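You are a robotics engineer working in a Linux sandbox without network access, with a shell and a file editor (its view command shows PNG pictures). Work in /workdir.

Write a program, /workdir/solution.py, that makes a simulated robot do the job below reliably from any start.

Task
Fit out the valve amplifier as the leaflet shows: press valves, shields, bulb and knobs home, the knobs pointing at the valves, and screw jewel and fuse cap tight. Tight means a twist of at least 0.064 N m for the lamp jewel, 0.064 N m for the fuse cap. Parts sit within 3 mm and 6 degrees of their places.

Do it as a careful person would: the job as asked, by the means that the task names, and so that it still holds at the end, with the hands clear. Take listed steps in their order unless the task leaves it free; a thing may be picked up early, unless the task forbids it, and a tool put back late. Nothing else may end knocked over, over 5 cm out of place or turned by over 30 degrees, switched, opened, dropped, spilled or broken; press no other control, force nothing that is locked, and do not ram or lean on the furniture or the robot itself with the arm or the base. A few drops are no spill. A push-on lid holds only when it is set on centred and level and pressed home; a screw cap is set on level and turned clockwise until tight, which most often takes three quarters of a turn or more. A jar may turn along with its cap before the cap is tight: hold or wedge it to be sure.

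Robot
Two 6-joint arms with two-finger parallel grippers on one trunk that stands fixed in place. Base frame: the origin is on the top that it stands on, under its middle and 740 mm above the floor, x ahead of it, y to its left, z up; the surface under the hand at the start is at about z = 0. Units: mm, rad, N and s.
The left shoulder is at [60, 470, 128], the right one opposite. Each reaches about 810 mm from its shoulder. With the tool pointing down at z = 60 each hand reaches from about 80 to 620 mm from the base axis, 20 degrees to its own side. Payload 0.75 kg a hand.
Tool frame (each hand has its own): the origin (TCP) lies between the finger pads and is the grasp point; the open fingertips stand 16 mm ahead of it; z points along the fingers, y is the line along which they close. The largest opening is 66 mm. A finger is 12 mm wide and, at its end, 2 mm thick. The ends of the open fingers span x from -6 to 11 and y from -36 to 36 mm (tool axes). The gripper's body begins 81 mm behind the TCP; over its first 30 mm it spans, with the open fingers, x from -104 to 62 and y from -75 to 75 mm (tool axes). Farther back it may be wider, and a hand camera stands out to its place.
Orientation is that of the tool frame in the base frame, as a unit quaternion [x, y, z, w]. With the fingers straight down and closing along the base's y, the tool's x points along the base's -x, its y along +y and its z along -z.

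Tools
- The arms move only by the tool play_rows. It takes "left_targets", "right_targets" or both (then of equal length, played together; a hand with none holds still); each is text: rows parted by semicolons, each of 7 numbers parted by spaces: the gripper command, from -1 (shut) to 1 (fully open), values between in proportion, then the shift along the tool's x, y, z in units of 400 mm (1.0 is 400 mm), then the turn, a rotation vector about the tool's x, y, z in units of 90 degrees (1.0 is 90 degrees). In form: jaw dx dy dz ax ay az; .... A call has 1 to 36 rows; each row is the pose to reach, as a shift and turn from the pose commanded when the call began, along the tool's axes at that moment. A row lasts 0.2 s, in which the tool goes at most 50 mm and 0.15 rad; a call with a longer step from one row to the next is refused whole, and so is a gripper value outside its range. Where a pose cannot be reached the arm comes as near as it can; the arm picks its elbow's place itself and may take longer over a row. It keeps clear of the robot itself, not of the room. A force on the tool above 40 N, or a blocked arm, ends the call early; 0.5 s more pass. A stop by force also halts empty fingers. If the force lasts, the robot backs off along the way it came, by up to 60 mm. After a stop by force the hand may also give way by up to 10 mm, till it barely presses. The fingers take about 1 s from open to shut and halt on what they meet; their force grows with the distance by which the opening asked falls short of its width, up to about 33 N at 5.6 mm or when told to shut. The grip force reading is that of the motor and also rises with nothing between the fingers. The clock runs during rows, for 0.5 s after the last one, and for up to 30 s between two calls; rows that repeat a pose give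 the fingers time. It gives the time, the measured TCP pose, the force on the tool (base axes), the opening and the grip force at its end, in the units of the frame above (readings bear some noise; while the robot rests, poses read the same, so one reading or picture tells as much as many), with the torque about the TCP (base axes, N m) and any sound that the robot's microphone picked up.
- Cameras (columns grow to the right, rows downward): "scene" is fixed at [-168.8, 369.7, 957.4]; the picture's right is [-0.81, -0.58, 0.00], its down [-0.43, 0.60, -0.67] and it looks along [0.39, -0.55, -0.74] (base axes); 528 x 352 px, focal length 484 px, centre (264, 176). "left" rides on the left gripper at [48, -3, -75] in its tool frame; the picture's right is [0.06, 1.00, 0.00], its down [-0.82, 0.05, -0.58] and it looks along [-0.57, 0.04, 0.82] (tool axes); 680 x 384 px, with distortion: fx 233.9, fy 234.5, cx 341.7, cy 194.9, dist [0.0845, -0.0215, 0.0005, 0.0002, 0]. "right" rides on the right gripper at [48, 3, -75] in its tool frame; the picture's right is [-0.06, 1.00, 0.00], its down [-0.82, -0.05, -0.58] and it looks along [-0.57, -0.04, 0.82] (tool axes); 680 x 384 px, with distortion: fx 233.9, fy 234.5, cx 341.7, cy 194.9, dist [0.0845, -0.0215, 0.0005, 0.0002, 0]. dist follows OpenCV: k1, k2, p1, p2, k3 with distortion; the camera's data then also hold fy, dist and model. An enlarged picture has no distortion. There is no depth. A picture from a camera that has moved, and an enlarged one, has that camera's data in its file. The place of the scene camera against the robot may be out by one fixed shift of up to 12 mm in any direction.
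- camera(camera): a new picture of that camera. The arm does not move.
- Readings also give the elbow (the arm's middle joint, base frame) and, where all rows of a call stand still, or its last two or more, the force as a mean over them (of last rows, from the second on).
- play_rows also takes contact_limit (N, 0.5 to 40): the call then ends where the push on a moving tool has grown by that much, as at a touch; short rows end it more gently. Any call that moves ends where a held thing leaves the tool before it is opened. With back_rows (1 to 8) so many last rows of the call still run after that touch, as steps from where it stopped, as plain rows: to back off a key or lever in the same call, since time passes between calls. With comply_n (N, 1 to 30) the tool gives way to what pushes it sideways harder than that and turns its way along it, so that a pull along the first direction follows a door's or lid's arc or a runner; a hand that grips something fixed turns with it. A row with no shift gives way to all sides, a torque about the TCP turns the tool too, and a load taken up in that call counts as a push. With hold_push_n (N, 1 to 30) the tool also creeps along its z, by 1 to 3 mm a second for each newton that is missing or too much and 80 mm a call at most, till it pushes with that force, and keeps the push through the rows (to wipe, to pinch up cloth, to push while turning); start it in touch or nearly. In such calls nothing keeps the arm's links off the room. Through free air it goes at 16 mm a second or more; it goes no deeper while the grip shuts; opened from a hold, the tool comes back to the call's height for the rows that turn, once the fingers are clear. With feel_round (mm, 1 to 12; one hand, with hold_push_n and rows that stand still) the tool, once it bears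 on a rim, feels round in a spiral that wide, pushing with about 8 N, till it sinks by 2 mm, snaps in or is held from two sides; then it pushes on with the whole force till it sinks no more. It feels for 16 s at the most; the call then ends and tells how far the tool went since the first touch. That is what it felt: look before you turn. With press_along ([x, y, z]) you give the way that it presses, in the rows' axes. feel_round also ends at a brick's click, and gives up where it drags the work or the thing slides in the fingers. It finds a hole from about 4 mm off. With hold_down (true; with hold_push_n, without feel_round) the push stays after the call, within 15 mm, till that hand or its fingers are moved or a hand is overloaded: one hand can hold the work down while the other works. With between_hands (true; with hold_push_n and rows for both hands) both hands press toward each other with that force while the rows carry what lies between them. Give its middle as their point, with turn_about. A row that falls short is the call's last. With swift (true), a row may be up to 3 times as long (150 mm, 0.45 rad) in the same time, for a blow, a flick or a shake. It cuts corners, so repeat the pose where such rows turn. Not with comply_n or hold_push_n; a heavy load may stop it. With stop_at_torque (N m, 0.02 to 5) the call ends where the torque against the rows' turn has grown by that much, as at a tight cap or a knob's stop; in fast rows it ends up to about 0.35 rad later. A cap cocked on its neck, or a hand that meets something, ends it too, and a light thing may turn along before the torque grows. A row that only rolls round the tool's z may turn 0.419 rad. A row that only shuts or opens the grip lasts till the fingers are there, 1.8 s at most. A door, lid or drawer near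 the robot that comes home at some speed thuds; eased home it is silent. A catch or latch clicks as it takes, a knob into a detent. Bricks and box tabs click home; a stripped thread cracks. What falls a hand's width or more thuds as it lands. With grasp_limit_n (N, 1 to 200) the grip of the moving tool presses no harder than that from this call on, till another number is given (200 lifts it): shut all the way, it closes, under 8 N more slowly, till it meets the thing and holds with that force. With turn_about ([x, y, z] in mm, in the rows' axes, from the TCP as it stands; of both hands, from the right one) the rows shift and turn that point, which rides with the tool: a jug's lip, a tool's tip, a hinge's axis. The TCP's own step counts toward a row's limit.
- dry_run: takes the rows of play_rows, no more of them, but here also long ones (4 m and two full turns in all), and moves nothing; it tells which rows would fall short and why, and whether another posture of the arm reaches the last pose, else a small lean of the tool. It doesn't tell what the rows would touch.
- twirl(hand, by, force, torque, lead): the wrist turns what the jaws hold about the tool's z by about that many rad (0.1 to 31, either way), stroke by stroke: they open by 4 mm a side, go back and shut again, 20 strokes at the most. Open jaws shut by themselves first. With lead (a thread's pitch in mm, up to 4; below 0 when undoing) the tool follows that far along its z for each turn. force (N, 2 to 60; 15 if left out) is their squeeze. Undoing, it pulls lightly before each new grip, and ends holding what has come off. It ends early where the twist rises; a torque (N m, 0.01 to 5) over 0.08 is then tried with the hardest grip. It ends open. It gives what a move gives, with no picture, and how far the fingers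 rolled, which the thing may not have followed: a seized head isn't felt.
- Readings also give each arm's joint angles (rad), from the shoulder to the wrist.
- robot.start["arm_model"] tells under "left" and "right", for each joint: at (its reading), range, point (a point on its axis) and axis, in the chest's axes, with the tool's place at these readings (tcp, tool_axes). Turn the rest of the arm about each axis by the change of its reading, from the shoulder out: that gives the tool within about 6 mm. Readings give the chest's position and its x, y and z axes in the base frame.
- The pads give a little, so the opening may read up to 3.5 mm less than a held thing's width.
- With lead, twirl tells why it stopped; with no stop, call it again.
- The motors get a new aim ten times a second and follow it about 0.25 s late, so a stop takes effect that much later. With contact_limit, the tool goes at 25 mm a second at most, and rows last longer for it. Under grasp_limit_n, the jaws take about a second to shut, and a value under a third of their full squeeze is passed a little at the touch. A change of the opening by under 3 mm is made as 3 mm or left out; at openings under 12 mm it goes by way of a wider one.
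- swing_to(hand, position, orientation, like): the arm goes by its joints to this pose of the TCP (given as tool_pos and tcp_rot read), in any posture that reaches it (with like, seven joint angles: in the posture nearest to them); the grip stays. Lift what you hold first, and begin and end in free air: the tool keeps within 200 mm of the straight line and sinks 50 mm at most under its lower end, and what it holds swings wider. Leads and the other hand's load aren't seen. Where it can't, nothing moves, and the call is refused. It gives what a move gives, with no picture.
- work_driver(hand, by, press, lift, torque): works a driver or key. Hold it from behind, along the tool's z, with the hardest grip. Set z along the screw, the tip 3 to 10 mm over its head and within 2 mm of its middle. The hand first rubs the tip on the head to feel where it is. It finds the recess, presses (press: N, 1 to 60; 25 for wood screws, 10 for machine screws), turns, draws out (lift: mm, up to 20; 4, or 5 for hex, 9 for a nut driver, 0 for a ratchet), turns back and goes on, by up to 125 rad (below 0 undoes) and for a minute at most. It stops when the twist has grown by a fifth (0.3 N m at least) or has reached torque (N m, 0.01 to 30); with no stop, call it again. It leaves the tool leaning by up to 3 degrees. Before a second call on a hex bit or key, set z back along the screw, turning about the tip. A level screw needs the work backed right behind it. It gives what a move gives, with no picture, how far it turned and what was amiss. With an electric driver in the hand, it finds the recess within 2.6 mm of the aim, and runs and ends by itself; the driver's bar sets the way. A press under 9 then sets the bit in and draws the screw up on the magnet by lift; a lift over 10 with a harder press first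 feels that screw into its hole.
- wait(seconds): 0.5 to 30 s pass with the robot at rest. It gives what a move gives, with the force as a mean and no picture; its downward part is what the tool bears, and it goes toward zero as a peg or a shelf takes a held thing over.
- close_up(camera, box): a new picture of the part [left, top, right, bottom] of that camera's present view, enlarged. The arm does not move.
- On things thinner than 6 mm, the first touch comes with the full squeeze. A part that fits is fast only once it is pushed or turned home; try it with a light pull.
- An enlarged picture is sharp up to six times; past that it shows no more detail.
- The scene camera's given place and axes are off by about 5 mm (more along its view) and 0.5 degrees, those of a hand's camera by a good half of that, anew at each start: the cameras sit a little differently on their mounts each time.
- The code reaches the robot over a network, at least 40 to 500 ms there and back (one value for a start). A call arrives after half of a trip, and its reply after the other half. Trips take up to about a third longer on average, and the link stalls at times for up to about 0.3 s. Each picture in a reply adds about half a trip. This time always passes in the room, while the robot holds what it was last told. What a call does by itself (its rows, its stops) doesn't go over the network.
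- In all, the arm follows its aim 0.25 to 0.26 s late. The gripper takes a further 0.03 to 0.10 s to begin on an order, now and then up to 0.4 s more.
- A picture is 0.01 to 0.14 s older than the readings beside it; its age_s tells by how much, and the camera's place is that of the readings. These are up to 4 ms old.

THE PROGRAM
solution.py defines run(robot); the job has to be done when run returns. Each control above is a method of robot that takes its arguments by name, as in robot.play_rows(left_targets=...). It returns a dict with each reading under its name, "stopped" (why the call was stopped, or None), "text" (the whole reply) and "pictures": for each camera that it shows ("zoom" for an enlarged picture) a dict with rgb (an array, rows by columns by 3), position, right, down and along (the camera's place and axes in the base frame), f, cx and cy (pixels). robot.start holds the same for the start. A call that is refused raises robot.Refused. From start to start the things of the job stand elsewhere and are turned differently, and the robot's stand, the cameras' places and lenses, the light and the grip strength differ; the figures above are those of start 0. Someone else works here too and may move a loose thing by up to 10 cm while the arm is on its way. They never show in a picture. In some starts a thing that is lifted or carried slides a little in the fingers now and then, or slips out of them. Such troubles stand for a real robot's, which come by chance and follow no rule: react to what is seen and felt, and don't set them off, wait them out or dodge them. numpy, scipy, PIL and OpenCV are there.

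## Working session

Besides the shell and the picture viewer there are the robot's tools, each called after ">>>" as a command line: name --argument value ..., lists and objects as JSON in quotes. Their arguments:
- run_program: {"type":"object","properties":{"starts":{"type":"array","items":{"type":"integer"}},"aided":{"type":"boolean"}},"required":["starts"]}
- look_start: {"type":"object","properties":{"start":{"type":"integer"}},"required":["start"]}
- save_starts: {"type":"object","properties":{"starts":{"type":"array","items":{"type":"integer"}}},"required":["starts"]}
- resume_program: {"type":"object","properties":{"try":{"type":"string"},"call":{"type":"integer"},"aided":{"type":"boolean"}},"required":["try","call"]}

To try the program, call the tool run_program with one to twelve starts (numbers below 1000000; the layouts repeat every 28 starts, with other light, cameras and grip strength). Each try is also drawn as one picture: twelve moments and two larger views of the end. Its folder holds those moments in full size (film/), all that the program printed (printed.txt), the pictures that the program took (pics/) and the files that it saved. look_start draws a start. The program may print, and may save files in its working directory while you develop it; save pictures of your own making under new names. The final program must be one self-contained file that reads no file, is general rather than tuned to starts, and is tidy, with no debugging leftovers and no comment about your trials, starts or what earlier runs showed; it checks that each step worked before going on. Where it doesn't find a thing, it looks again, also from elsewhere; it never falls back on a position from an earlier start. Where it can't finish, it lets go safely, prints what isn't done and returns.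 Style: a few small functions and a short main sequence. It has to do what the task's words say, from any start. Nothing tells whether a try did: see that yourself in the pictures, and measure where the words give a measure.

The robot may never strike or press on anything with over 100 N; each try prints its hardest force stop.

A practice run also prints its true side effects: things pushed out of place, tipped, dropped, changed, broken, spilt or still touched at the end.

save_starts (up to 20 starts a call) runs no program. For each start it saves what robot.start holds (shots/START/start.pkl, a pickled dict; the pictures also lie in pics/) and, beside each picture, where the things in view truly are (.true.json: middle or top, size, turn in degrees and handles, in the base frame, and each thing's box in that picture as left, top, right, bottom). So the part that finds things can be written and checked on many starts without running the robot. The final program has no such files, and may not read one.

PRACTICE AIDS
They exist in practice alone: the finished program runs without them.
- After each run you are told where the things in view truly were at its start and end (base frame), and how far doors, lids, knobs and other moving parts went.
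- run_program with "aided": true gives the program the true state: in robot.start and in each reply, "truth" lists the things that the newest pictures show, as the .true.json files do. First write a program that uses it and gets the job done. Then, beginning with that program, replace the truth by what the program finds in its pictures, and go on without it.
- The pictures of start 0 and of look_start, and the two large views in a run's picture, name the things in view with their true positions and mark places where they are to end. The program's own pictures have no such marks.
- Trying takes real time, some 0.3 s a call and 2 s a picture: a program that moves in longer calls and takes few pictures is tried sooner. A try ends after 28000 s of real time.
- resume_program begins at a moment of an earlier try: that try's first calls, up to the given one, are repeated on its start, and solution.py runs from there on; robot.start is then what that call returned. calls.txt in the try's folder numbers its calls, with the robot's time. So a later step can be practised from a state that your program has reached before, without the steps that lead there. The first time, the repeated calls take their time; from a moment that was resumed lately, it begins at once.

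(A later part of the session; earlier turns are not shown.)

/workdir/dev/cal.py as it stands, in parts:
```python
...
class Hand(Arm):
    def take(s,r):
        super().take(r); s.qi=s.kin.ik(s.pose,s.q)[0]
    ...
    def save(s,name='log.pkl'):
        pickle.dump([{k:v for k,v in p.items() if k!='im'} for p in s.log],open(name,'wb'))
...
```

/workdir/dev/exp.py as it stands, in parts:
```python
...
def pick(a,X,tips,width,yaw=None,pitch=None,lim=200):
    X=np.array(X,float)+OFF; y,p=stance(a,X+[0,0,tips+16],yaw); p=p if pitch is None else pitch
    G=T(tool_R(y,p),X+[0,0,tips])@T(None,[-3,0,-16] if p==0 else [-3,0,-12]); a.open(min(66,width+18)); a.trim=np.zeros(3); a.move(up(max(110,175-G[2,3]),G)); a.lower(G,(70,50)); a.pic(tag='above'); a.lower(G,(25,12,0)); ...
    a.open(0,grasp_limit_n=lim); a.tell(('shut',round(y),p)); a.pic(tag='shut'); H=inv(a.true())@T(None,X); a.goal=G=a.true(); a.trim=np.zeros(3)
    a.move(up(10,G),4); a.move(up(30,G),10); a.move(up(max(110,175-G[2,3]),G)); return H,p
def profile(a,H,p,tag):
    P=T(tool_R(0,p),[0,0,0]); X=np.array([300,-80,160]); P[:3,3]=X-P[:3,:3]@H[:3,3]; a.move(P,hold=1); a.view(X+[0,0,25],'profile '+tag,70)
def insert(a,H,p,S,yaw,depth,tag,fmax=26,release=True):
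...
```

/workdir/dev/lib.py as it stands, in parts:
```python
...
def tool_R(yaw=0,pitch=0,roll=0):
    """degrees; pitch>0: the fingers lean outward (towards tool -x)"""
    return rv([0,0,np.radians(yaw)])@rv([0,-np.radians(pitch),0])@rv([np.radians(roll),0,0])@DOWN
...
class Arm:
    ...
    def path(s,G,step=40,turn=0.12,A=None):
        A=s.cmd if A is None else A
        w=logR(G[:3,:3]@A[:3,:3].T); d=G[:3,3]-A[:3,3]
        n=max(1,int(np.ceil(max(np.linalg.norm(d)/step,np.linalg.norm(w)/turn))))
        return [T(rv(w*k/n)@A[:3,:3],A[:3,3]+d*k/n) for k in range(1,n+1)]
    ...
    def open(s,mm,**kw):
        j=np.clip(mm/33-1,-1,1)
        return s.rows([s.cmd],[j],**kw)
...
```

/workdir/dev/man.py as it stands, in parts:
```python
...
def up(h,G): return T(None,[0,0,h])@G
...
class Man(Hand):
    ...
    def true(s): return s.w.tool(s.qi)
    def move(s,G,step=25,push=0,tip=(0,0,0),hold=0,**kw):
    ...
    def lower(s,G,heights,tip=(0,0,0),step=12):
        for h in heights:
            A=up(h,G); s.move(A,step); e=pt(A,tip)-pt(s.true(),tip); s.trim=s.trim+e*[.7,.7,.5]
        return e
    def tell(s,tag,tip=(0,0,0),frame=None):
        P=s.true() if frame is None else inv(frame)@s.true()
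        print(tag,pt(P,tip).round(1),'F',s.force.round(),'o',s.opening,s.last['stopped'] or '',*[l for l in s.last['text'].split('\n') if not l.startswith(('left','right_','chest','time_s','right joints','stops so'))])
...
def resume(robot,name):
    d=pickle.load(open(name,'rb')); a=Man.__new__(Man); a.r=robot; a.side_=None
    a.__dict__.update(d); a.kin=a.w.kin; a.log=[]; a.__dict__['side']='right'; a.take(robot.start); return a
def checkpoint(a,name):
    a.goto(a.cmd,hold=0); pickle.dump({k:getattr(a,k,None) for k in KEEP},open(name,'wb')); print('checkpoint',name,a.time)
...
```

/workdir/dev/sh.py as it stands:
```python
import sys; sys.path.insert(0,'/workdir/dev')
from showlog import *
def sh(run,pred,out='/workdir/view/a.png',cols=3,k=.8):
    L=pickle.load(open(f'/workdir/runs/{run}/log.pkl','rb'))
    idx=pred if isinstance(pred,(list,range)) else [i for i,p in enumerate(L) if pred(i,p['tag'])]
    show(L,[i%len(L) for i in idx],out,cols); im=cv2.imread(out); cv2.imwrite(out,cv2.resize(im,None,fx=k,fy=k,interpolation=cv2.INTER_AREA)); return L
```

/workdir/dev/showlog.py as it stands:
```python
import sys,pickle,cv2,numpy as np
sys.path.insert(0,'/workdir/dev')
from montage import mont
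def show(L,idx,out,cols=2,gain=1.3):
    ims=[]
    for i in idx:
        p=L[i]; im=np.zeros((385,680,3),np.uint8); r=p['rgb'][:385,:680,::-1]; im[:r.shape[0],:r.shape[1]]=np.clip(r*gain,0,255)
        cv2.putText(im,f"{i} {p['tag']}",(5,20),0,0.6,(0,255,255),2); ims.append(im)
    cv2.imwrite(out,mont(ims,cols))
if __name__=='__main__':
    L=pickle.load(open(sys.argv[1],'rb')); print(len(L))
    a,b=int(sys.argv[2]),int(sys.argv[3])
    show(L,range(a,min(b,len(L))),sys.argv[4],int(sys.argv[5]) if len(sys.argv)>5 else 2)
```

View /workdir/view/a.png

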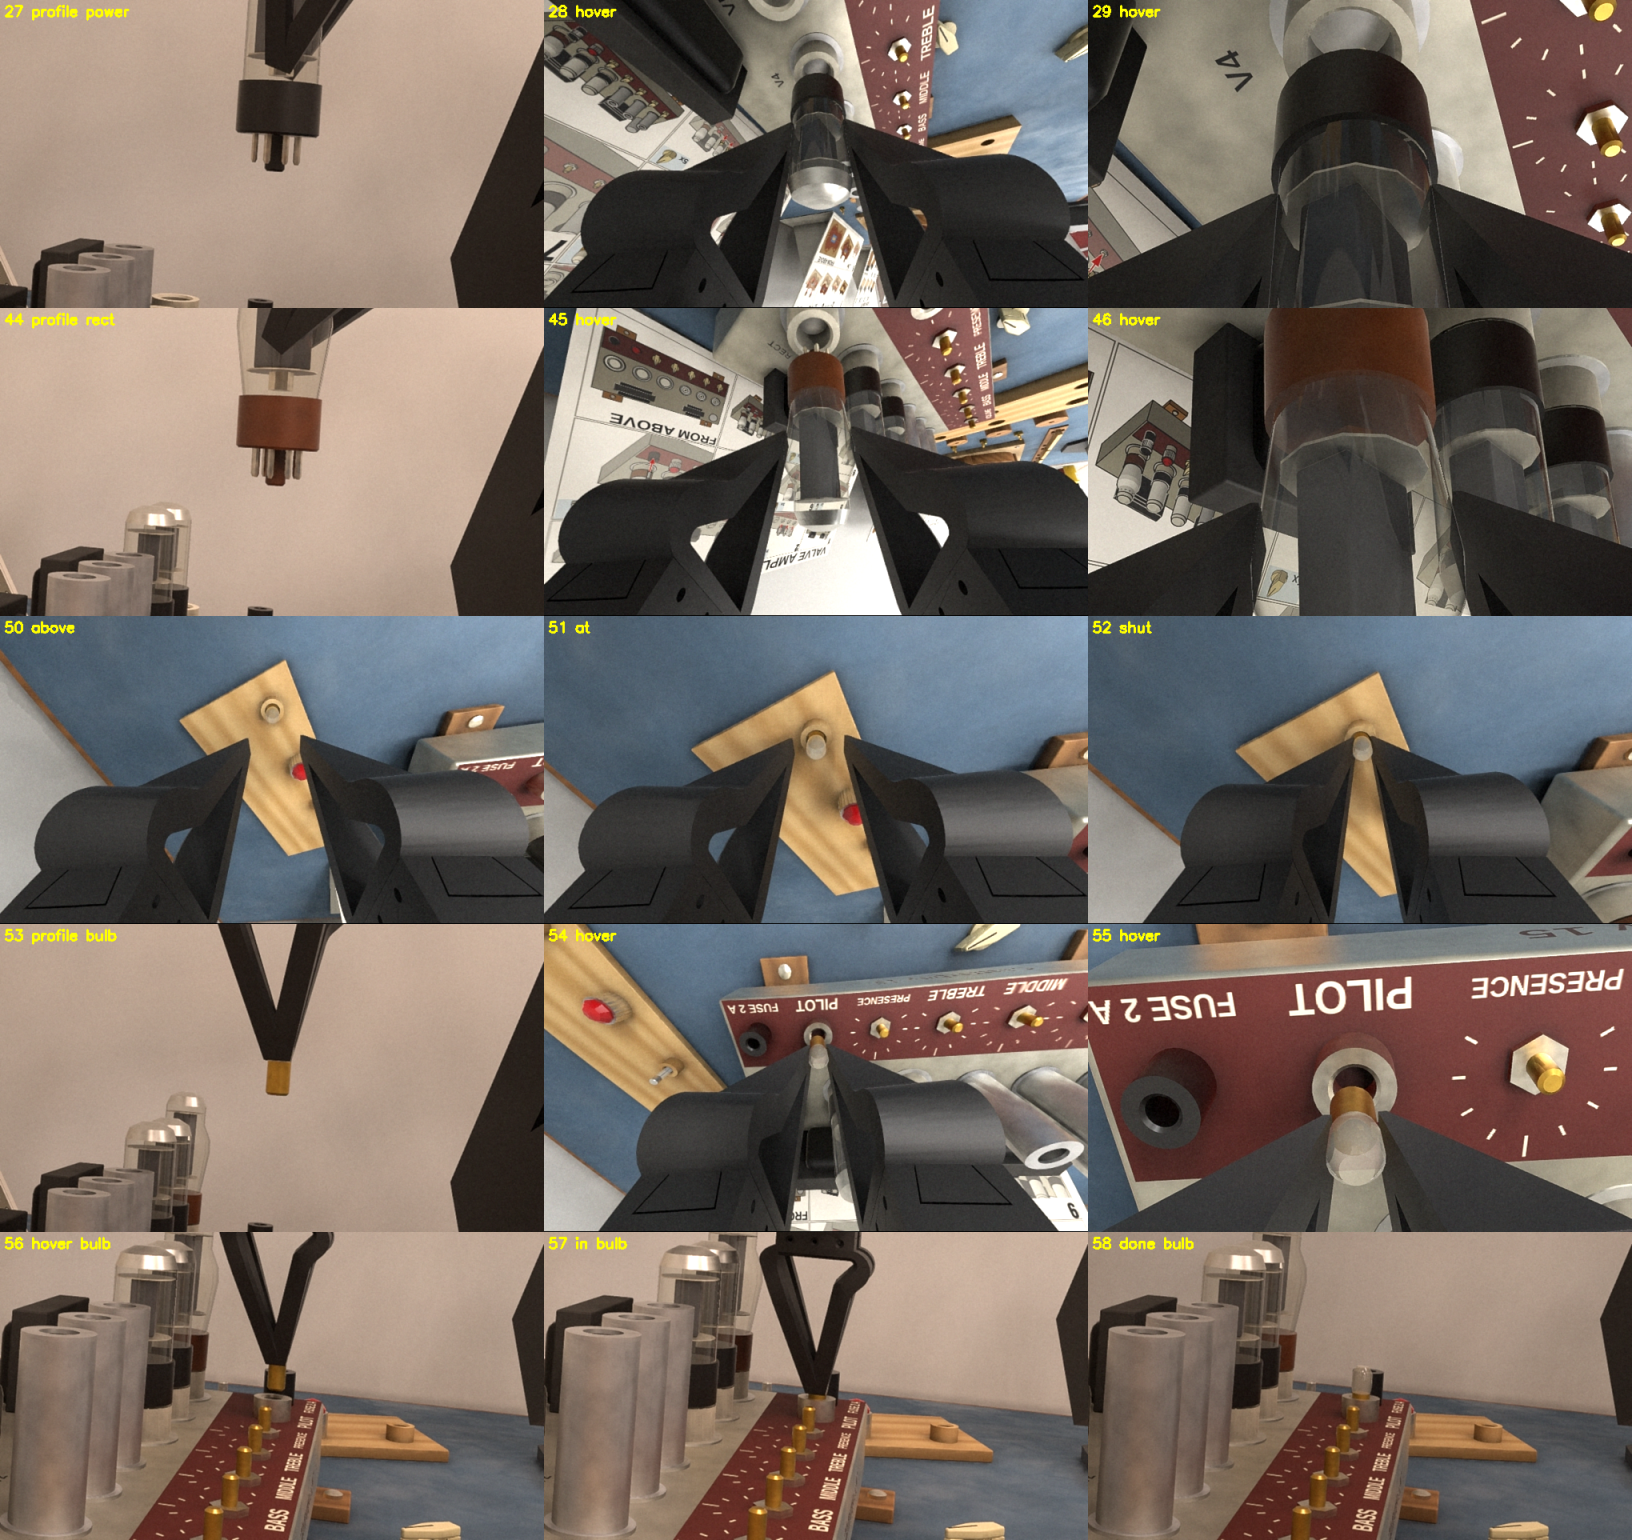

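```bash
cd /workdir; cat >> dev/exp.py <<'E'
def screw(a,H,S,width,tag,strokes=6,lim=200,stop=.2):
    tip=H[:3,3]
    def pose(yaw,z):
        P=T(tool_R(yaw,0),[0,0,0]); P[:3,3]=S[:3,3]+[0,0,z]-P[:3,:3]@tip; return P
    z=(inv(S)@a.true()@np.r_[tip,1])[2]; tot=0
    for k in range(strokes):
        for yaw in range(25,-41,-15):
            r=a.move(pose(yaw,z-1),3,3,tip,hold=1); tot+=15
            zz=(inv(S)@a.true()@np.r_[tip,1]); z=min(z,zz[2]); lag=(a.qi-a.kin.ik(a.cmd,a.qi)[0])
            print(tag,tot,zz[:3].round(1),'Fz %.0f Tz %.2f lag'%(a.force[2],a.torque[2]),(lag[[0,3,5]]*1e3).round(),[l for l in r['text'].split('\n') if 'heard' in l] or '')
            if abs(lag[5])>stop/10: break
        else:
            a.move(pose(yaw,z),3,0); a.open(width+7); a.move(pose(40,z),3); a.open(0,grasp_limit_n=lim); continue
        break
    a.move(pose(yaw,z),3,0); a.view(S[:3,3]+[0,0,30],'tight '+tag); a.open(width+7); a.move(up(15,a.goal),5); a.move(up(110,a.goal)); a.view(S[:3,3]+[0,0,30],'done '+tag)
E
cat > solution.py <<'E'
import sys; sys.path.insert(0,'/workdir/dev')
from exp import *
def run(robot):
    a=resume(robot,'/workdir/runs/015_start0/bulb.pkl')
    H,p=pick(a,[310,-468,8],7,21); profile(a,H,p,'jewel'); P,S=insert(a,H,p,[-56.1,-91,11],40,10,'jewel',3,release=False)
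    screw(a,H,S,21,'jewel',8,stop=.4)
    checkpoint(a,'jewel.pkl')
    a.save()
E
```

```text
(no output)
```

>>> resume_program --try "015_start0" --call 430

```text
start 0: the program ran to its end; ended at 587 s after 106 calls; force stops 0; side effects: none; picture: runs/016_start0/film.png
truly, at the start (base frame, mm): glass fuse middle [365.0, -450.0, 24.0], turned -72.0 degrees; small valve middle [212.0, -6.0, 43.0], turned -86.0 degrees; valve shield middle [277.0, -535.0, 40.0], turned -72.0 degrees; small valve middle [297.0, 0.0, 43.0], turned -86.0 degrees; valve shield middle [353.0, -511.0, 40.0], turned -72.0 degrees; small valve middle [382.0, 6.0, 43.0], turned -86.0 degrees; valve shield middle [429.0, -486.0, 40.0], turned -72.0 degrees; power valve middle [209.0, 48.0, 49.0], turned -86.0 degrees; power valve middle [293.0, 54.0, 49.0], turned -86.0 degrees; rectifier valve middle [378.0, 60.0, 57.0], turned -86.0 degrees; pilot bulb middle [251.0, -487.0, 21.0], turned -72.0 degrees; lamp jewel middle [308.0, -469.0, 20.0], turned -72.0 degrees; fuse cap middle [422.0, -431.0, 17.0], turned -72.0 degrees; pointer knob middle [166.0, -122.0, 8.0], turned -55.0 degrees; pointer knob middle [279.0, -182.0, 8.0], turned -154.0 degrees; pointer knob middle [184.0, -200.0, 8.0], turned -115.0 degrees
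truly, at the end (base frame, mm): glass fuse middle [366.0, -449.0, 24.0], turned -72.0 degrees; small valve middle [378.0, -176.0, 82.0], turned -97.0 degrees; valve shield middle [378.0, -84.0, 83.0], turned 6.0 degrees; small valve middle [378.0, -130.0, 82.0], turned -92.0 degrees; valve shield middle [378.0, -130.0, 83.0], turned 5.0 degrees; small valve middle [378.0, -84.0, 82.0], turned -82.0 degrees; valve shield middle [378.0, -176.0, 83.0], turned -9.0 degrees; power valve middle [378.0, -280.0, 94.0], turned -90.0 degrees; power valve middle [378.0, -228.0, 98.0], turned -82.0 degrees; rectifier valve middle [377.0, -335.0, 102.0], turned -95.0 degrees; pilot bulb middle [322.0, -301.0, 63.0], turned -70.0 degrees; lamp jewel middle [322.0, -301.0, 74.0], turned 15.0 degrees; fuse cap middle [423.0, -431.0, 17.0], turned -72.0 degrees; pointer knob middle [166.0, -122.0, 8.0], turned -55.0 degrees; pointer knob middle [279.0, -182.0, 8.0], turned -154.0 degrees; pointer knob middle [184.0, -200.0, 8.0], turned -115.0 degrees
F [ 7.  4. 11.] o 19.8 
('jewel', 3) [2.6 1.3 1.9] F [ 7.  3. 13.] o 19.8 
jewel 15 [2.7 0.6 2.3] Fz -7 Tz 0.00 lag [ -4.  -1. -10.] 
jewel 30 [ 2.8 -0.1  2.1] Fz -9 Tz 0.04 lag [-3. -5. -7.] 
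jewel 45 [ 2.5 -0.7  2.2] Fz -6 Tz 0.00 lag [-5. -5. -8.] 
jewel 60 [ 2.1 -1.2  1.9] Fz 2 Tz 0.02 lag [-6. -4. -5.] 
jewel 75 [ 1.6 -1.6  1.9] Fz 0 Tz -0.02 lag [-4. -8. -1.] 
jewel 90 [-2.  -1.7  2.4] Fz 13 Tz 0.01 lag [-1. -2. -1.] 
jewel 105 [-2.5 -1.1  2.3] Fz 12 Tz 0.06 lag [-1.  1. -9.] 
jewel 120 [-2.6 -0.3  2.3] Fz 13 Tz 0.00 lag [ 1.  1. -5.] 
jewel 135 [-2.7  0.6  2.3] Fz 5 Tz 0.04 lag [  1.   5. -15.] 
jewel 150 [-2.5  1.3  2.1] Fz 5 Tz 0.04 lag [ 4.  3. -3.] 
jewel 165 [-1.7 -1.6  2. ] Fz 9 Tz 0.05 lag [ -4.   1. -11.] 
jewel 180 [-2.1 -1.   1.9] Fz 9 Tz -0.01 lag [ 0. -1. -4.] 
jewel 195 [-2.3 -0.3  1.9] Fz 11 Tz 0.00 lag [ 0.  2. -7.] 
jewel 210 [-2.3  0.4  1.9] Fz 4 Tz 0.06 lag [  1.   4. -17.] 
jewel 225 [-2.1  1.1  1.9] Fz 5 Tz 0.02 lag [ 4.  2. -5.] 
jewel 240 [-2.4 -1.9  1.1] Fz 14 Tz 0.00 lag [-2.  0. -5.] 
jewel 255 [-2.9 -1.2  1. ] Fz 16 Tz 0.00 lag [-0.  1. -5.] 
jewel 270 [-3.1 -0.2  1. ] Fz 13 Tz 0.05 lag [ 2.  3. -4.] 
jewel 285 [-3.6  0.6  0.9] Fz 5 Tz -0.03 lag [5. 2. 1.] 
jewel 300 [-3.3  1.5  0.9] Fz 2 Tz 0.01 lag [ 6.  4. -6.] 
jewel 315 [-2.1 -1.6  0.5] Fz 10 Tz 0.02 lag [-2. -1.  0.] 
jewel 330 [-2.4 -1.   0.4] Fz 16 Tz -0.02 lag [ 0. -0. -6.] 
jewel 345 [-2.6 -0.3  0.4] Fz 14 Tz -0.02 lag [ 1.  1. -5.] 
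jewel 360 [-2.6  0.5  0.5] Fz 6 Tz -0.02 lag [ 4.  0. -2.] 
jewel 375 [-2.4  1.2  0.4] Fz 2 Tz 0.03 lag [5. 0. 1.] 
jewel 390 [-2.2 -1.7  0. ] Fz 10 Tz -0.02 lag [-2. -1. -2.] 
jewel 405 [-2.6 -1.1 -0.1] Fz 15 Tz 0.00 lag [ 1. -1. -1.] 
jewel 420 [-2.7 -0.3 -0.1] Fz 10 Tz -0.02 lag [ 3. -0. -3.] 
jewel 435 [-2.9  0.5 -0. ] Fz 6 Tz -0.03 lag [ 3.  2. -5.] 
jewel 450 [-2.6  1.2 -0.1] Fz 1 Tz 0.03 lag [ 6.  0. -2.] 
jewel 465 [-2.3 -1.9 -0.3] Fz 14 Tz 0.07 lag [ -2.  -1. -14.] 
jewel 480 [-2.8 -1.2 -0.3] Fz 13 Tz 0.01 lag [ 1. -1. -1.] 
jewel 495 [-2.9 -0.4 -0.3] Fz 11 Tz 0.04 lag [ 2.  1. -5.] 
jewel 510 [-3.1  0.5 -0.3] Fz 5 Tz 0.02 lag [  2.   5. -11.] 
jewel 525 [-2.8  1.2 -0.3] Fz 1 Tz -0.02 lag [ 6.  0. -2.] 
jewel 540 [-2.  -1.8  0. ] Fz 16 Tz 0.00 lag [-0. -4.  1.] 
jewel 555 [-2.5 -1.1  0. ] Fz 8 Tz 0.03 lag [-1.  1. -1.] 
jewel 570 [-2.7 -0.2 -0.1] Fz 14 Tz 0.02 lag [ 2.  0. -2.] 
jewel 585 [-2.7  0.4 -0.1] Fz 5 Tz 0.05 lag [  3.   2. -10.] 
jewel 600 [-2.5  1.2 -0.1] Fz 0 Tz -0.02 lag [ 6.  0. -0.] 
checkpoint jewel.pkl 587.5
```

```bash
cd /workdir; head -8 runs/016_start0/printed.txt; python - <<'E'
import sys; sys.path.insert(0,'dev')
from sh import *
sh('016_start0',range(9))
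E
ls runs/016_start0 runs/016_start0/pics | head -30; grep -h -i -A3 -B3 jewel runs/016_start0/pics/*true* 2>/dev/null | head -c 600
```

```text
('shut', 0, 0) [ 310.7 -468.1   30.1] F [1. 0. 5.] o 19.8 
('jewel', 0) [2.6 1.2 1.9] F [ 7.  4. 11.] o 19.8 
('jewel', 3) [2.6 1.3 1.9] F [ 7.  3. 13.] o 19.8 
jewel 15 [2.7 0.6 2.3] Fz -7 Tz 0.00 lag [ -4.  -1. -10.] 
jewel 30 [ 2.8 -0.1  2.1] Fz -9 Tz 0.04 lag [-3. -5. -7.] 
jewel 45 [ 2.5 -0.7  2.2] Fz -6 Tz 0.00 lag [-5. -5. -8.] 
jewel 60 [ 2.1 -1.2  1.9] Fz 2 Tz 0.02 lag [-6. -4. -5.] 
jewel 75 [ 1.6 -1.6  1.9] Fz 0 Tz -0.02 lag [-4. -8. -1.] 
runs/016_start0:
calls.txt
film
film.png
jewel.pkl
log.pkl
pics
printed.txt
solution.py

runs/016_start0/pics:
484_right.json
484_right.png
488_right.json
488_right.png
490_right.json
490_right.png
495_zoom.json
495_zoom.png
500_right.json
500_right.png
501_zoom.json
501_zoom.png
504_zoom.json
504_zoom.png
585_zoom.json
585_zoom.png
589_zoom.json
589_zoom.png
```

View /workdir/view/a.png

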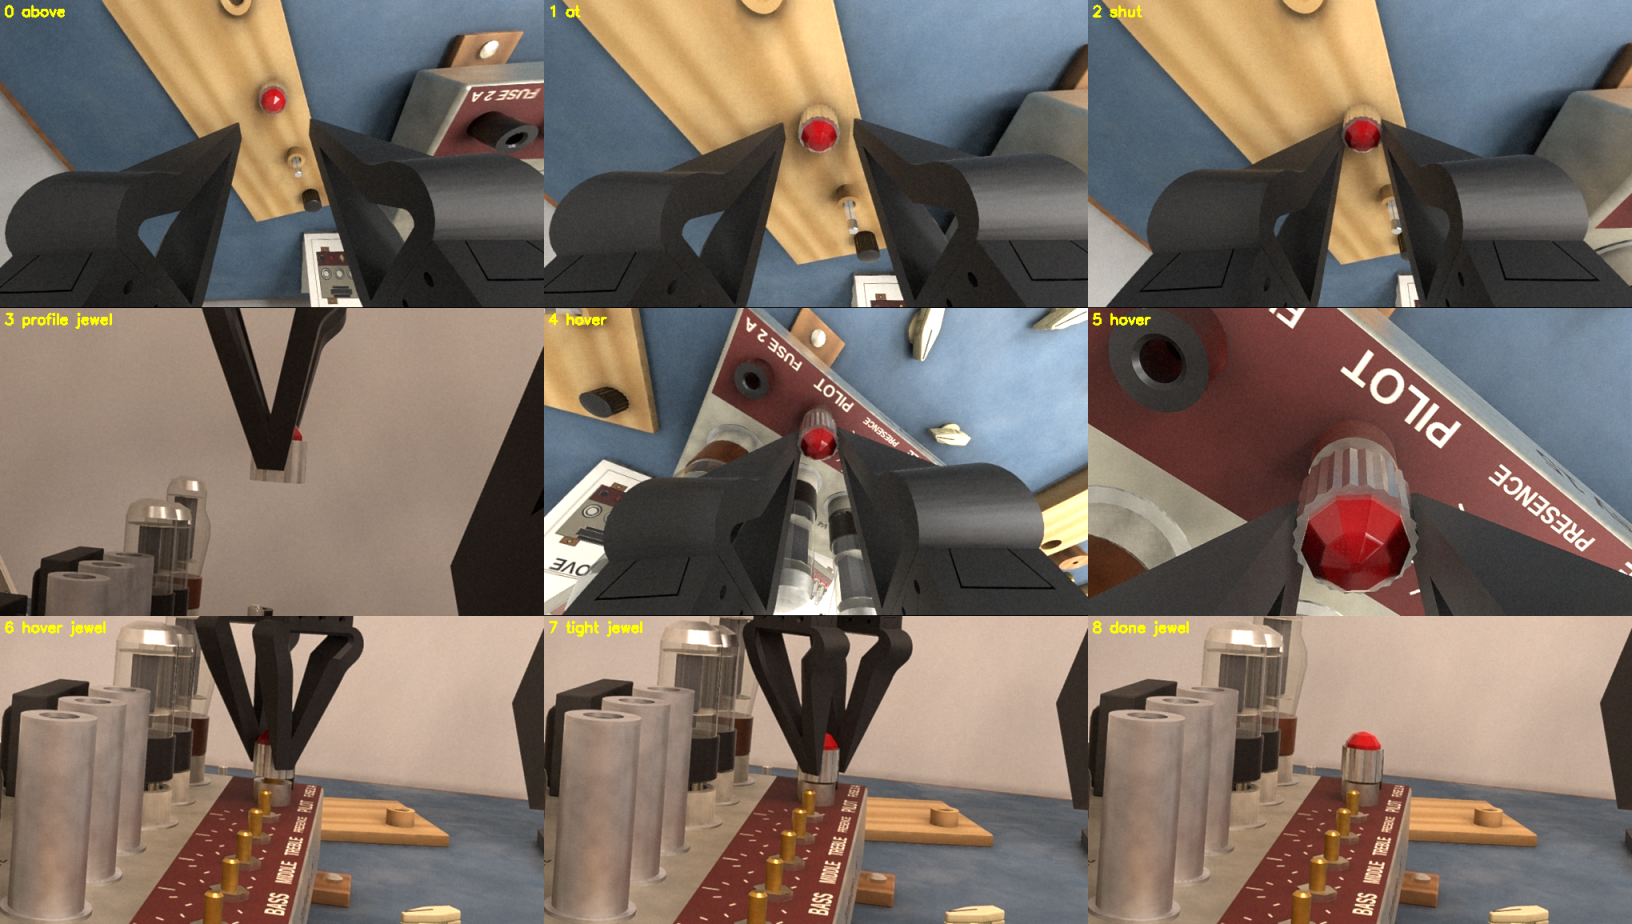

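View /workdir/runs/016_start0/film.png

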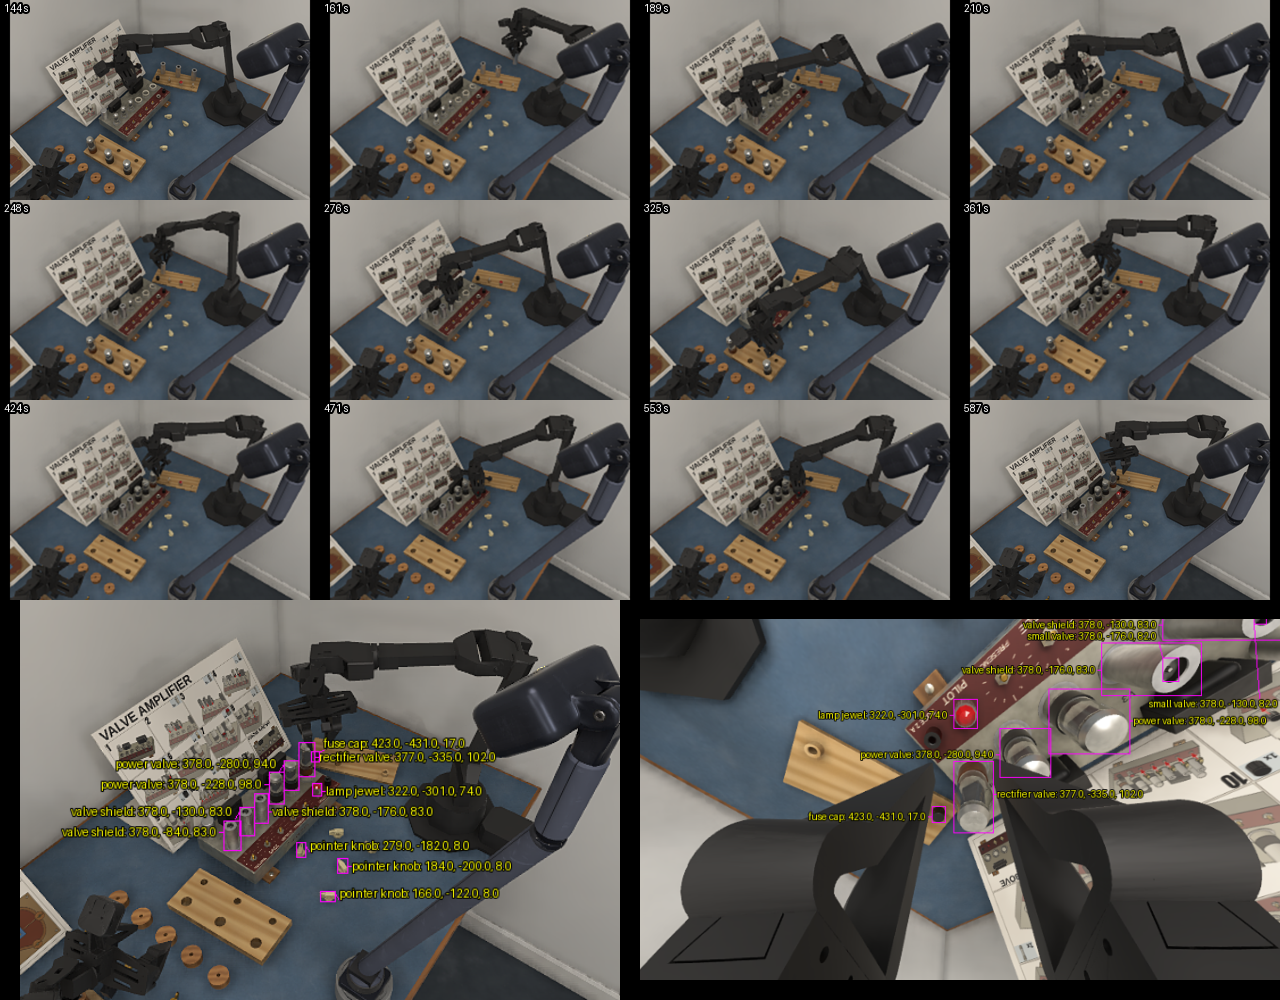

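```bash
cd /workdir; cat > solution.py <<'E'
import sys; sys.path.insert(0,'/workdir/dev')
from exp import *
def run(robot):
    a=resume(robot,'/workdir/runs/011_start0/cal.pkl'); a.move(up(80,a.true()))
    H,p=pick(a,[308,-469,8],7,21); P,S=insert(a,H,p,[-56.1,-91,11],40,10,'jewel',3,release=False)
    a.extra=(H,P,S); a.move(a.goal,3,0); checkpoint(a,'set.pkl')
    for k in range(5):
        r=robot.twirl(hand='right',by=2.0,force=15,torque=0.1,lead=1); a.take(r); a.tell('twirl',H[:3,3],S); print(a.q,a.torque)
        a.view(S[:3,3]+[0,0,20],'twirl')
    a.save()
E
```

```text
(no output)
```

>>> resume_program --try "011_start0" --call 24

```text
start 0: the program ran to its end; ended at 195 s after 38 calls; force stops 0; side effects: none; picture: runs/017_start0/film.png
truly, at the start (base frame, mm): glass fuse middle [365.0, -450.0, 24.0], turned -72.0 degrees; small valve middle [212.0, -6.0, 43.0], turned -86.0 degrees; valve shield middle [277.0, -535.0, 40.0], turned -72.0 degrees; small valve middle [297.0, 0.0, 43.0], turned -86.0 degrees; valve shield middle [353.0, -511.0, 40.0], turned -72.0 degrees; small valve middle [382.0, 6.0, 43.0], turned -86.0 degrees; valve shield middle [429.0, -486.0, 40.0], turned -72.0 degrees; power valve middle [209.0, 48.0, 49.0], turned -86.0 degrees; power valve middle [293.0, 54.0, 49.0], turned -86.0 degrees; rectifier valve middle [378.0, 60.0, 57.0], turned -86.0 degrees; pilot bulb middle [251.0, -487.0, 21.0], turned -72.0 degrees; lamp jewel middle [308.0, -469.0, 20.0], turned -72.0 degrees; fuse cap middle [422.0, -431.0, 17.0], turned -72.0 degrees; pointer knob middle [166.0, -122.0, 8.0], turned -55.0 degrees; pointer knob middle [279.0, -182.0, 8.0], turned -154.0 degrees; pointer knob middle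 [184.0, -200.0, 8.0], turned -115.0 degrees
truly, at the end (base frame, mm): glass fuse middle [365.0, -450.0, 24.0], turned -72.0 degrees; small valve middle [212.0, -6.0, 43.0], turned -86.0 degrees; valve shield middle [277.0, -535.0, 40.0], turned -72.0 degrees; small valve middle [297.0, 0.0, 43.0], turned -86.0 degrees; valve shield middle [353.0, -511.0, 40.0], turned -72.0 degrees; small valve middle [382.0, 6.0, 43.0], turned -86.0 degrees; valve shield middle [429.0, -486.0, 40.0], turned -72.0 degrees; power valve middle [209.0, 48.0, 49.0], turned -86.0 degrees; power valve middle [293.0, 54.0, 49.0], turned -86.0 degrees; rectifier valve middle [378.0, 60.0, 57.0], turned -86.0 degrees; pilot bulb middle [251.0, -487.0, 21.0], turned -72.0 degrees; lamp jewel middle [322.0, -301.0, 75.0], turned 125.0 degrees; fuse cap middle [422.0, -431.0, 17.0], turned -72.0 degrees; pointer knob middle [166.0, -122.0, 8.0], turned -55.0 degrees; pointer knob middle [279.0, -182.0, 8.0], turned -154.0 degrees; pointer knob middle [184.0, -200.0, 8.0], turned -115.0 degrees
('shut', 0, 0) [ 309.  -470.4   30.7] F [2. 0. 5.] o 19.8 
('jewel', 0) [0.4 1.3 1.6] F [-0.  1. 11.] o 19.8 
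('jewel', 3) [0.3 1.4 1.6] F [ 1.  2. 14.] o 19.8 
checkpoint set.pkl 55.7
twirl [-0.2 -1.1 -0.4] F [ 0. -1.  1.] o 32.1  fingers rolled: 2.007 strokes: 2
[ 0.56 -0.05  2.13  0.01  1.03  1.92] [ 0.    0.02 -0.02]
twirl [-0.7  3.1 -1.7] F [ 2.  2. -0.] o 32.7  fingers rolled: 2.007 strokes: 3
[ 0.57 -0.04  2.12  0.01  1.04  1.8 ] [-0.03  0.    0.  ]
twirl [-0.9  3.3 -2.6] F [ 1. -1.  0.] o 51.9  fingers rolled: 2.007 strokes: 3
[ 0.57 -0.04  2.13  0.01  1.03  1.68] [-0.12  0.13  0.01]
twirl [-0.1  3.  -1.9] F [-1. -1. -2.] o 66.0  fingers rolled: 2.007 strokes: 3
[ 0.57 -0.03  2.12  0.01  1.04  1.55] [ 0.09 -0.12  0.01]
twirl [ 1.4  2.  -1.5] F [-0.  1. -0.] o 66.0  fingers rolled: 2.007 strokes: 2
[ 0.58 -0.03  2.12  0.01  1.05  2.49] [-0.09  0.14  0.03]
```

```bash
cd /workdir; python - <<'E'
import sys; sys.path.insert(0,'dev')
from sh import *
sh('017_start0',range(5,11))
E
grep " 55.7 s" runs/017_start0/calls.txt; tail -10 runs/017_start0/calls.txt
```

```text
52 55.7 s play_rows
53 64.0 s twirl
54 64.0 s close_up
55 86.5 s twirl
56 86.6 s close_up
57 115.8 s twirl
58 115.8 s close_up
59 160.4 s twirl
60 160.4 s close_up
61 194.9 s twirl
62 195.0 s close_up
```

View /workdir/view/a.png

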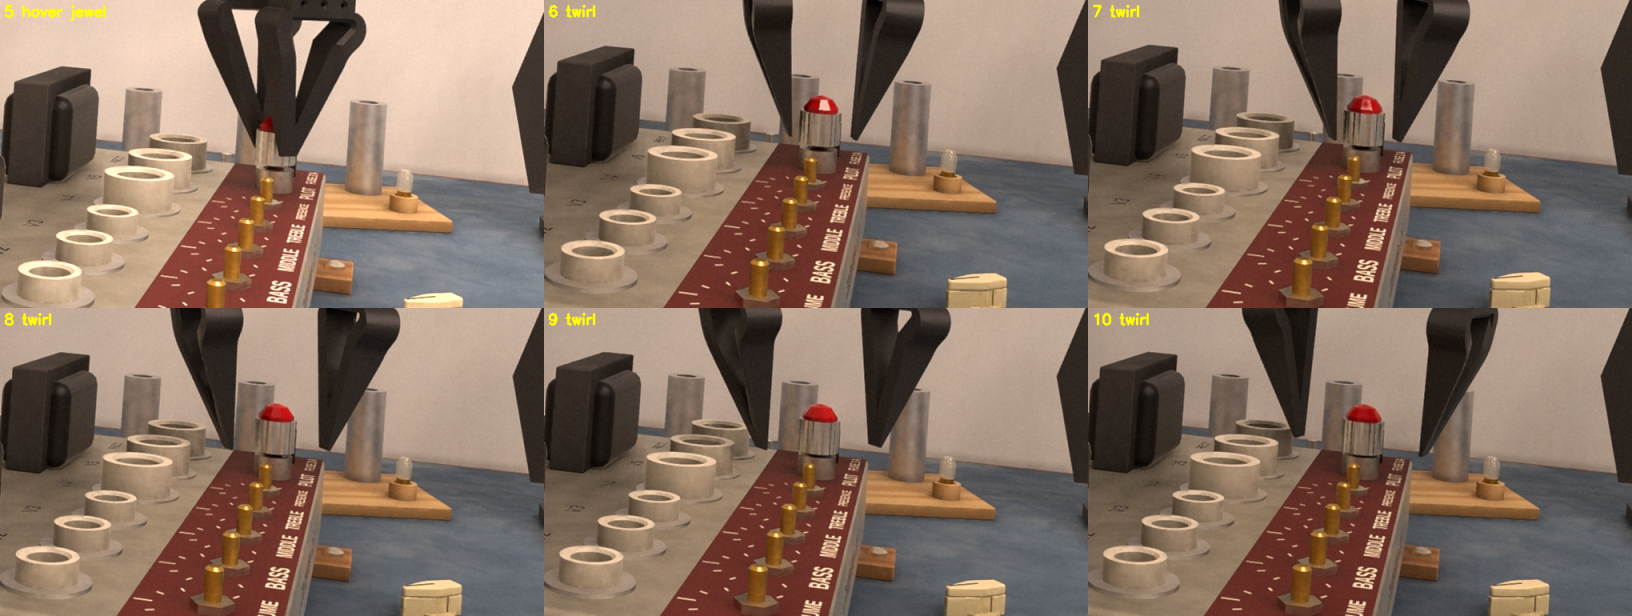

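```bash
cd /workdir; cat >> dev/exp.py <<'E'
def screw2(a,H,S,width,tag,strokes=12,lim=200,stop=.3,y0=60,y1=-60,push=2):
    tip=H[:3,3].copy(); z=(inv(S)@a.true()@np.r_[tip,1])[2]; tot=0; tip[:2]=[3,0]
    def pose(yaw,z):
        P=T(tool_R(yaw,0),[0,0,0]); P[:3,3]=S[:3,3]+[0,0,z]-P[:3,:3]@tip; return P
    for k in range(strokes):
        a.move(a.goal,3,0); a.open(width+7); a.move(pose(y0,z+3),3); a.trim=np.zeros(3); a.lower(pose(y0,z),(1.5,0),tip); a.open(0,grasp_limit_n=lim); R=[]; z0=(inv(S)@a.true()@np.r_[tip,1])[2]
        for yaw in np.linspace(y0,y1,7)[1:]:
            r=a.move(pose(yaw,z-.3*(y0-yaw)/120),3,push,tip,hold=1); tot+=(y0-y1)/6
            zz=(inv(S)@a.true()@np.r_[tip,1]); lag=(a.qi-a.kin.ik(a.cmd,a.qi)[0]); R.append((a.torque[2]*100,lag[5]*1e3,a.force[2],zz[2]-z0))
            if 'heard' in r['text']: print(r['text'].split('\n')[-1])
            if a.torque[2]>stop: break
        R=np.array(R); print(tag,tot,'Tz',R[:,0].round(),'lag',R[:,1].round(),'Fz',R[:,2].round(),'dz',R[-1,3].round(1),zz[:2].round(1))
        if k%2==0: a.view(S[:3,3]+[0,0,10],str(tot),30)
        if a.torque[2]>stop: break
    a.move(pose(yaw,z),3,0); a.open(width+7); a.move(up(15,a.goal),5); a.move(up(110,a.goal)); a.view(S[:3,3]+[0,0,10],'done '+tag,30)
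E
cat > solution.py <<'E'
import sys; sys.path.insert(0,'/workdir/dev')
from exp import *
def run(robot):
    a=resume(robot,'/workdir/runs/017_start0/set.pkl'); H,P,S=a.extra
    screw2(a,H,S,21,'jewel',13)
    a.save()
E
```

```text
(no output)
```

>>> resume_program --try "017_start0" --call 52

```text
start 0: the program ran to its end; ended at 239 s after 125 calls; force stops 0; side effects: none; picture: runs/018_start0/film.png
truly, at the start (base frame, mm): glass fuse middle [365.0, -450.0, 24.0], turned -72.0 degrees; small valve middle [212.0, -6.0, 43.0], turned -86.0 degrees; valve shield middle [277.0, -535.0, 40.0], turned -72.0 degrees; small valve middle [297.0, 0.0, 43.0], turned -86.0 degrees; valve shield middle [353.0, -511.0, 40.0], turned -72.0 degrees; small valve middle [382.0, 6.0, 43.0], turned -86.0 degrees; valve shield middle [429.0, -486.0, 40.0], turned -72.0 degrees; power valve middle [209.0, 48.0, 49.0], turned -86.0 degrees; power valve middle [293.0, 54.0, 49.0], turned -86.0 degrees; rectifier valve middle [378.0, 60.0, 57.0], turned -86.0 degrees; pilot bulb middle [251.0, -487.0, 21.0], turned -72.0 degrees; lamp jewel middle [308.0, -469.0, 20.0], turned -72.0 degrees; fuse cap middle [422.0, -431.0, 17.0], turned -72.0 degrees; pointer knob middle [166.0, -122.0, 8.0], turned -55.0 degrees; pointer knob middle [279.0, -182.0, 8.0], turned -154.0 degrees; pointer knob middle [184.0, -200.0, 8.0], turned -115.0 degrees
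truly, at the end (base frame, mm): glass fuse middle [365.0, -450.0, 24.0], turned -72.0 degrees; small valve middle [212.0, -6.0, 43.0], turned -86.0 degrees; valve shield middle [277.0, -535.0, 40.0], turned -72.0 degrees; small valve middle [297.0, 0.0, 43.0], turned -86.0 degrees; valve shield middle [353.0, -511.0, 40.0], turned -72.0 degrees; small valve middle [382.0, 6.0, 43.0], turned -86.0 degrees; valve shield middle [429.0, -486.0, 40.0], turned -72.0 degrees; power valve middle [209.0, 48.0, 49.0], turned -86.0 degrees; power valve middle [293.0, 54.0, 49.0], turned -86.0 degrees; rectifier valve middle [378.0, 60.0, 57.0], turned -86.0 degrees; pilot bulb middle [251.0, -487.0, 21.0], turned -72.0 degrees; lamp jewel middle [322.0, -301.0, 73.0], turned -32.0 degrees; fuse cap middle [422.0, -431.0, 17.0], turned -72.0 degrees; pointer knob middle [166.0, -122.0, 8.0], turned -55.0 degrees; pointer knob middle [279.0, -182.0, 8.0], turned -154.0 degrees; pointer knob middle [184.0, -200.0, 8.0], turned -115.0 degrees
jewel 120.0 Tz [ 1.  3.  0.  0. -2.  2.] lag [-10.  -6.  -2.  -4.  -7.   1.] Fz [4. 5. 6. 2. 2. 3.] dz -0.6 [-0.3  0.3]
jewel 240.0 Tz [1. 1. 1. 1. 0. 5.] lag [-3. -7. -5. -7. -7. -4.] Fz [3. 5. 4. 2. 2. 2.] dz -0.3 [-0.2  0. ]
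jewel 360.0 Tz [-1.  5.  4. -2.  3.  3.] lag [ -7. -12. -15.  -5.  -7.  -6.] Fz [4. 6. 6. 3. 2. 4.] dz -0.2 [-0.1  0. ]
jewel 480.0 Tz [3. 2. 1. 2. 0. 4.] lag [-6. -2. -9. -8. -3.  3.] Fz [ 1.  2.  6.  0.  2. -2.] dz -0.4 [-0.5  0.6]
jewel 600.0 Tz [ 1.  4. -1.  3. -3.  2.] lag [-5. -9. -4. -4. -5. -7.] Fz [3. 5. 7. 1. 2. 1.] dz -0.4 [-0.3  0.6]
jewel 720.0 Tz [1. 2. 1. 0. 4. 1.] lag [-5. -5. -9. -5. -4. -5.] Fz [3. 1. 4. 2. 2. 1.] dz -0.2 [-0.5  0.5]
jewel 840.0 Tz [ 1.  3. -1.  2.  3.  1.] lag [ -7.  -8.  -3.  -7.  -7. -12.] Fz [3. 5. 6. 2. 2. 4.] dz -0.4 [-0.1  0.1]
jewel 960.0 Tz [-3.  2. -2. -1.  1.  6.] lag [-4. -2. -4. -7. -6. -2.] Fz [3. 6. 6. 2. 3. 2.] dz -0.4 [-0.5  0.5]
jewel 1080.0 Tz [0. 0. 0. 3. 9. 9.] lag [ -5.  -9.  -6.  -8. -10. -21.] Fz [5. 5. 7. 1. 0. 2.] dz -0.2 [-0.5  0.8]
jewel 1100.0 Tz [33.] lag [-38.] Fz [1.] dz 0.1 [ 0.3 -0.2]
```

```bash
cd /workdir; cat >> dev/exp.py <<'E'
def screw3(a,H,S,width,tag,strokes=14,y0=60,y1=-60,push=2,upto=.2):
    tip=H[:3,3].copy(); z=(inv(S)@a.true()@np.r_[tip,1])[2]; tot=0; tip[:2]=[3,0]
    def pose(yaw,z):
        P=T(tool_R(yaw,0),[0,0,0]); P[:3,3]=S[:3,3]+[0,0,z]-P[:3,:3]@tip; return P
    def yawnow(): R=a.true(); return np.degrees(np.arctan2(-R[1,0],-R[0,0]))
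    for k in range(strokes):
        a.move(a.goal,3,0); a.open(width+7); a.move(pose(y0,z+3),3); a.trim=np.zeros(3); a.lower(pose(y0,z),(1.5,0),tip); a.open(0)
        r=a.move(pose(y1,z-.3),3,push,tip,stop_at_torque=.1); tot+=y0-yawnow()
        if r['stopped']: break
    print(tag,'turned',tot,a.torque,r['stopped']); y=yawnow(); z=(inv(S)@a.true()@np.r_[tip,1])[2]; R=[]
    for k in range(25):
        r=a.move(pose(y-3*k,z),3,push,tip,hold=2); R.append((3*k,y-yawnow(),a.torque[2]*100))
        if 'heard' in r['text']: print(r['text'].split('\n')[-1],k)
        if a.torque[2]>upto: break
    print(np.array(R).T.round())
    a.move(pose(yawnow(),z),3,0); a.open(width+7); a.move(up(15,a.goal),5); a.move(up(110,a.goal)); a.view(S[:3,3]+[0,0,10],'done '+tag,30)
E
cat > solution.py <<'E'
import sys; sys.path.insert(0,'/workdir/dev')
from exp import *
def run(robot):
    a=resume(robot,'/workdir/runs/017_start0/set.pkl'); H,P,S=a.extra
    screw3(a,H,S,21,'jewel',upto=.8)
    H,p=pick(a,[365,-450,8],22,6); profile(a,H,p,'fuse'); insert(a,H,p,[-56.1,-133,17],0,22,'fuse',9)
    H,p=pick(a,[422,-431,8],8,19); profile(a,H,p,'cap'); P,S=insert(a,H,p,[-56.1,-133,17],40,10,'cap',3,release=False)
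    screw3(a,H,S,19,'cap',upto=.25)
    checkpoint(a,'cap.pkl'); a.save()
E
```

```text
(no output)
```

>>> resume_program --try "017_start0" --call 52

```text
start 0: the program ran to its end; ended at 542 s after 295 calls; force stops 0; side effects: none; picture: runs/019_start0/film.png
truly, at the start (base frame, mm): glass fuse middle [365.0, -450.0, 24.0], turned -72.0 degrees; small valve middle [212.0, -6.0, 43.0], turned -86.0 degrees; valve shield middle [277.0, -535.0, 40.0], turned -72.0 degrees; small valve middle [297.0, 0.0, 43.0], turned -86.0 degrees; valve shield middle [353.0, -511.0, 40.0], turned -72.0 degrees; small valve middle [382.0, 6.0, 43.0], turned -86.0 degrees; valve shield middle [429.0, -486.0, 40.0], turned -72.0 degrees; power valve middle [209.0, 48.0, 49.0], turned -86.0 degrees; power valve middle [293.0, 54.0, 49.0], turned -86.0 degrees; rectifier valve middle [378.0, 60.0, 57.0], turned -86.0 degrees; pilot bulb middle [251.0, -487.0, 21.0], turned -72.0 degrees; lamp jewel middle [308.0, -469.0, 20.0], turned -72.0 degrees; fuse cap middle [422.0, -431.0, 17.0], turned -72.0 degrees; pointer knob middle [166.0, -122.0, 8.0], turned -55.0 degrees; pointer knob middle [279.0, -182.0, 8.0], turned -154.0 degrees; pointer knob middle [184.0, -200.0, 8.0], turned -115.0 degrees
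truly, at the end (base frame, mm): glass fuse middle [323.0, -343.0, 66.0], turned -22.0 degrees; small valve middle [212.0, -6.0, 43.0], turned -86.0 degrees; valve shield middle [281.0, -532.0, 40.0], turned -73.0 degrees; small valve middle [297.0, 0.0, 43.0], turned -86.0 degrees; valve shield middle [357.0, -508.0, 40.0], turned -73.0 degrees; small valve middle [382.0, 6.0, 43.0], turned -86.0 degrees; valve shield middle [434.0, -485.0, 40.0], turned -73.0 degrees; power valve middle [209.0, 48.0, 49.0], turned -86.0 degrees; power valve middle [293.0, 54.0, 49.0], turned -86.0 degrees; rectifier valve middle [378.0, 60.0, 57.0], turned -86.0 degrees; pilot bulb middle [256.0, -484.0, 21.0], turned -73.0 degrees; lamp jewel middle [322.0, -301.0, 73.0], turned -32.0 degrees; fuse cap middle [345.0, -322.0, 59.0], turned -50.0 degrees; pointer knob middle [166.0, -122.0, 8.0], turned -55.0 degrees; pointer knob middle [279.0, -182.0, 8.0], turned -154.0 degrees; pointer knob middle [184.0, -200.0, 8.0], turned -115.0 degrees
STOPPED stopped in row 3 (right hand): the torque grew by the amount asked; the commanded pose is now the measured one
jewel turned 1079.7156830739023 [-0.13  0.14 -0.09] stopped in row 3 (right hand): the torque grew by the amount asked; the commanded pose is now the measured one
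[[ 0.  3.  6.  9. 12. 15. 18. 21. 24. 27. 30. 33. 36. 39. 42. 45. 48. 51. 54. 57. 60. 63. 66. 69. 72.]
 [-1.  1.  3.  6.  8. 12. 15. 18. 22. 26. 29. 32. 34. 36. 39. 41. 45. 48. 51. 54. 58. 61. 65. 68. 70.]
 [-1. 11. 38. 38. 35. 33. 32. 24. 12. 13.  8. 11. 15. 27. 39. 42. 42. 30. 28. 24. 21. 18. 11.  9. 22.]]
('shut', 4, 0) [ 365.9 -450.    45.7] F [0. 1. 2.] o 5.1 
('fuse', 0) [-0.2  0.3  0.2] F [0. 0. 2.] o 5.1 
('fuse', 0) [ 1.3 -0.3 -6.9] F [2. 0. 3.] o 5.1 
('fuse', 0) [  1.1  -0.3 -13.9] F [ 2. -0.  2.] o 5.1 
('fuse', 0) [  1.5  -0.2 -16.1] F [ 1. -1.  2.] o 5.1 
('fuse', 0) [  1.4  -0.4 -18.6] F [ 2. -0.  3.] o 5.1 
('fuse', 0) [  1.9  -0.2 -18.8] F [ 0. -3. 13.] o 5.1 
('fuse', 3) [  1.9  -0.1 -18.9] F [-1. -2. 16.] o 5.1 
('fuse', 6) [  2.3   0.1 -19.1] F [-1. -2. 19.] o 5.1 
('fuse', 9) [  2.5   0.2 -19.2] F [-0. -2. 23.] o 5.1 
('shut', 6, 0) [ 423.7 -430.9   30.8] F [1. 0. 5.] o 17.7 
('cap', 3) [1.4 1.3 2.9] F [ 2.  2. 23.] o 17.4 
cap turned 1664.3771961131517 [-0.11  0.22  0.03] None
[[ 0.  3.  6.  9. 12. 15. 18. 21. 24. 27. 30. 33. 36. 39. 42. 45. 48. 51. 54. 57. 60. 63. 66. 69. 72.]
 [-1.  2.  5.  8. 11. 14. 17. 20. 23. 26. 29. 32. 35. 38. 41. 44. 47. 50. 53. 56. 59. 62. 65. 68. 71.]
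 [-2.  4. -4.  5.  4. -2.  3.  3. -4.  2.  0. -3.  3.  1.  1.  4.  1.  3.  4.  2.  0.  2.  1.  2.  2.]]
checkpoint cap.pkl 542.0
```

```bash
cd /workdir; python - <<'E'
import sys; sys.path.insert(0,'dev')
from sh import *
sh('019_start0',[1,2,4,5,6,8,10,11,13,14,15,16])
E
```

```text
(no output)
```

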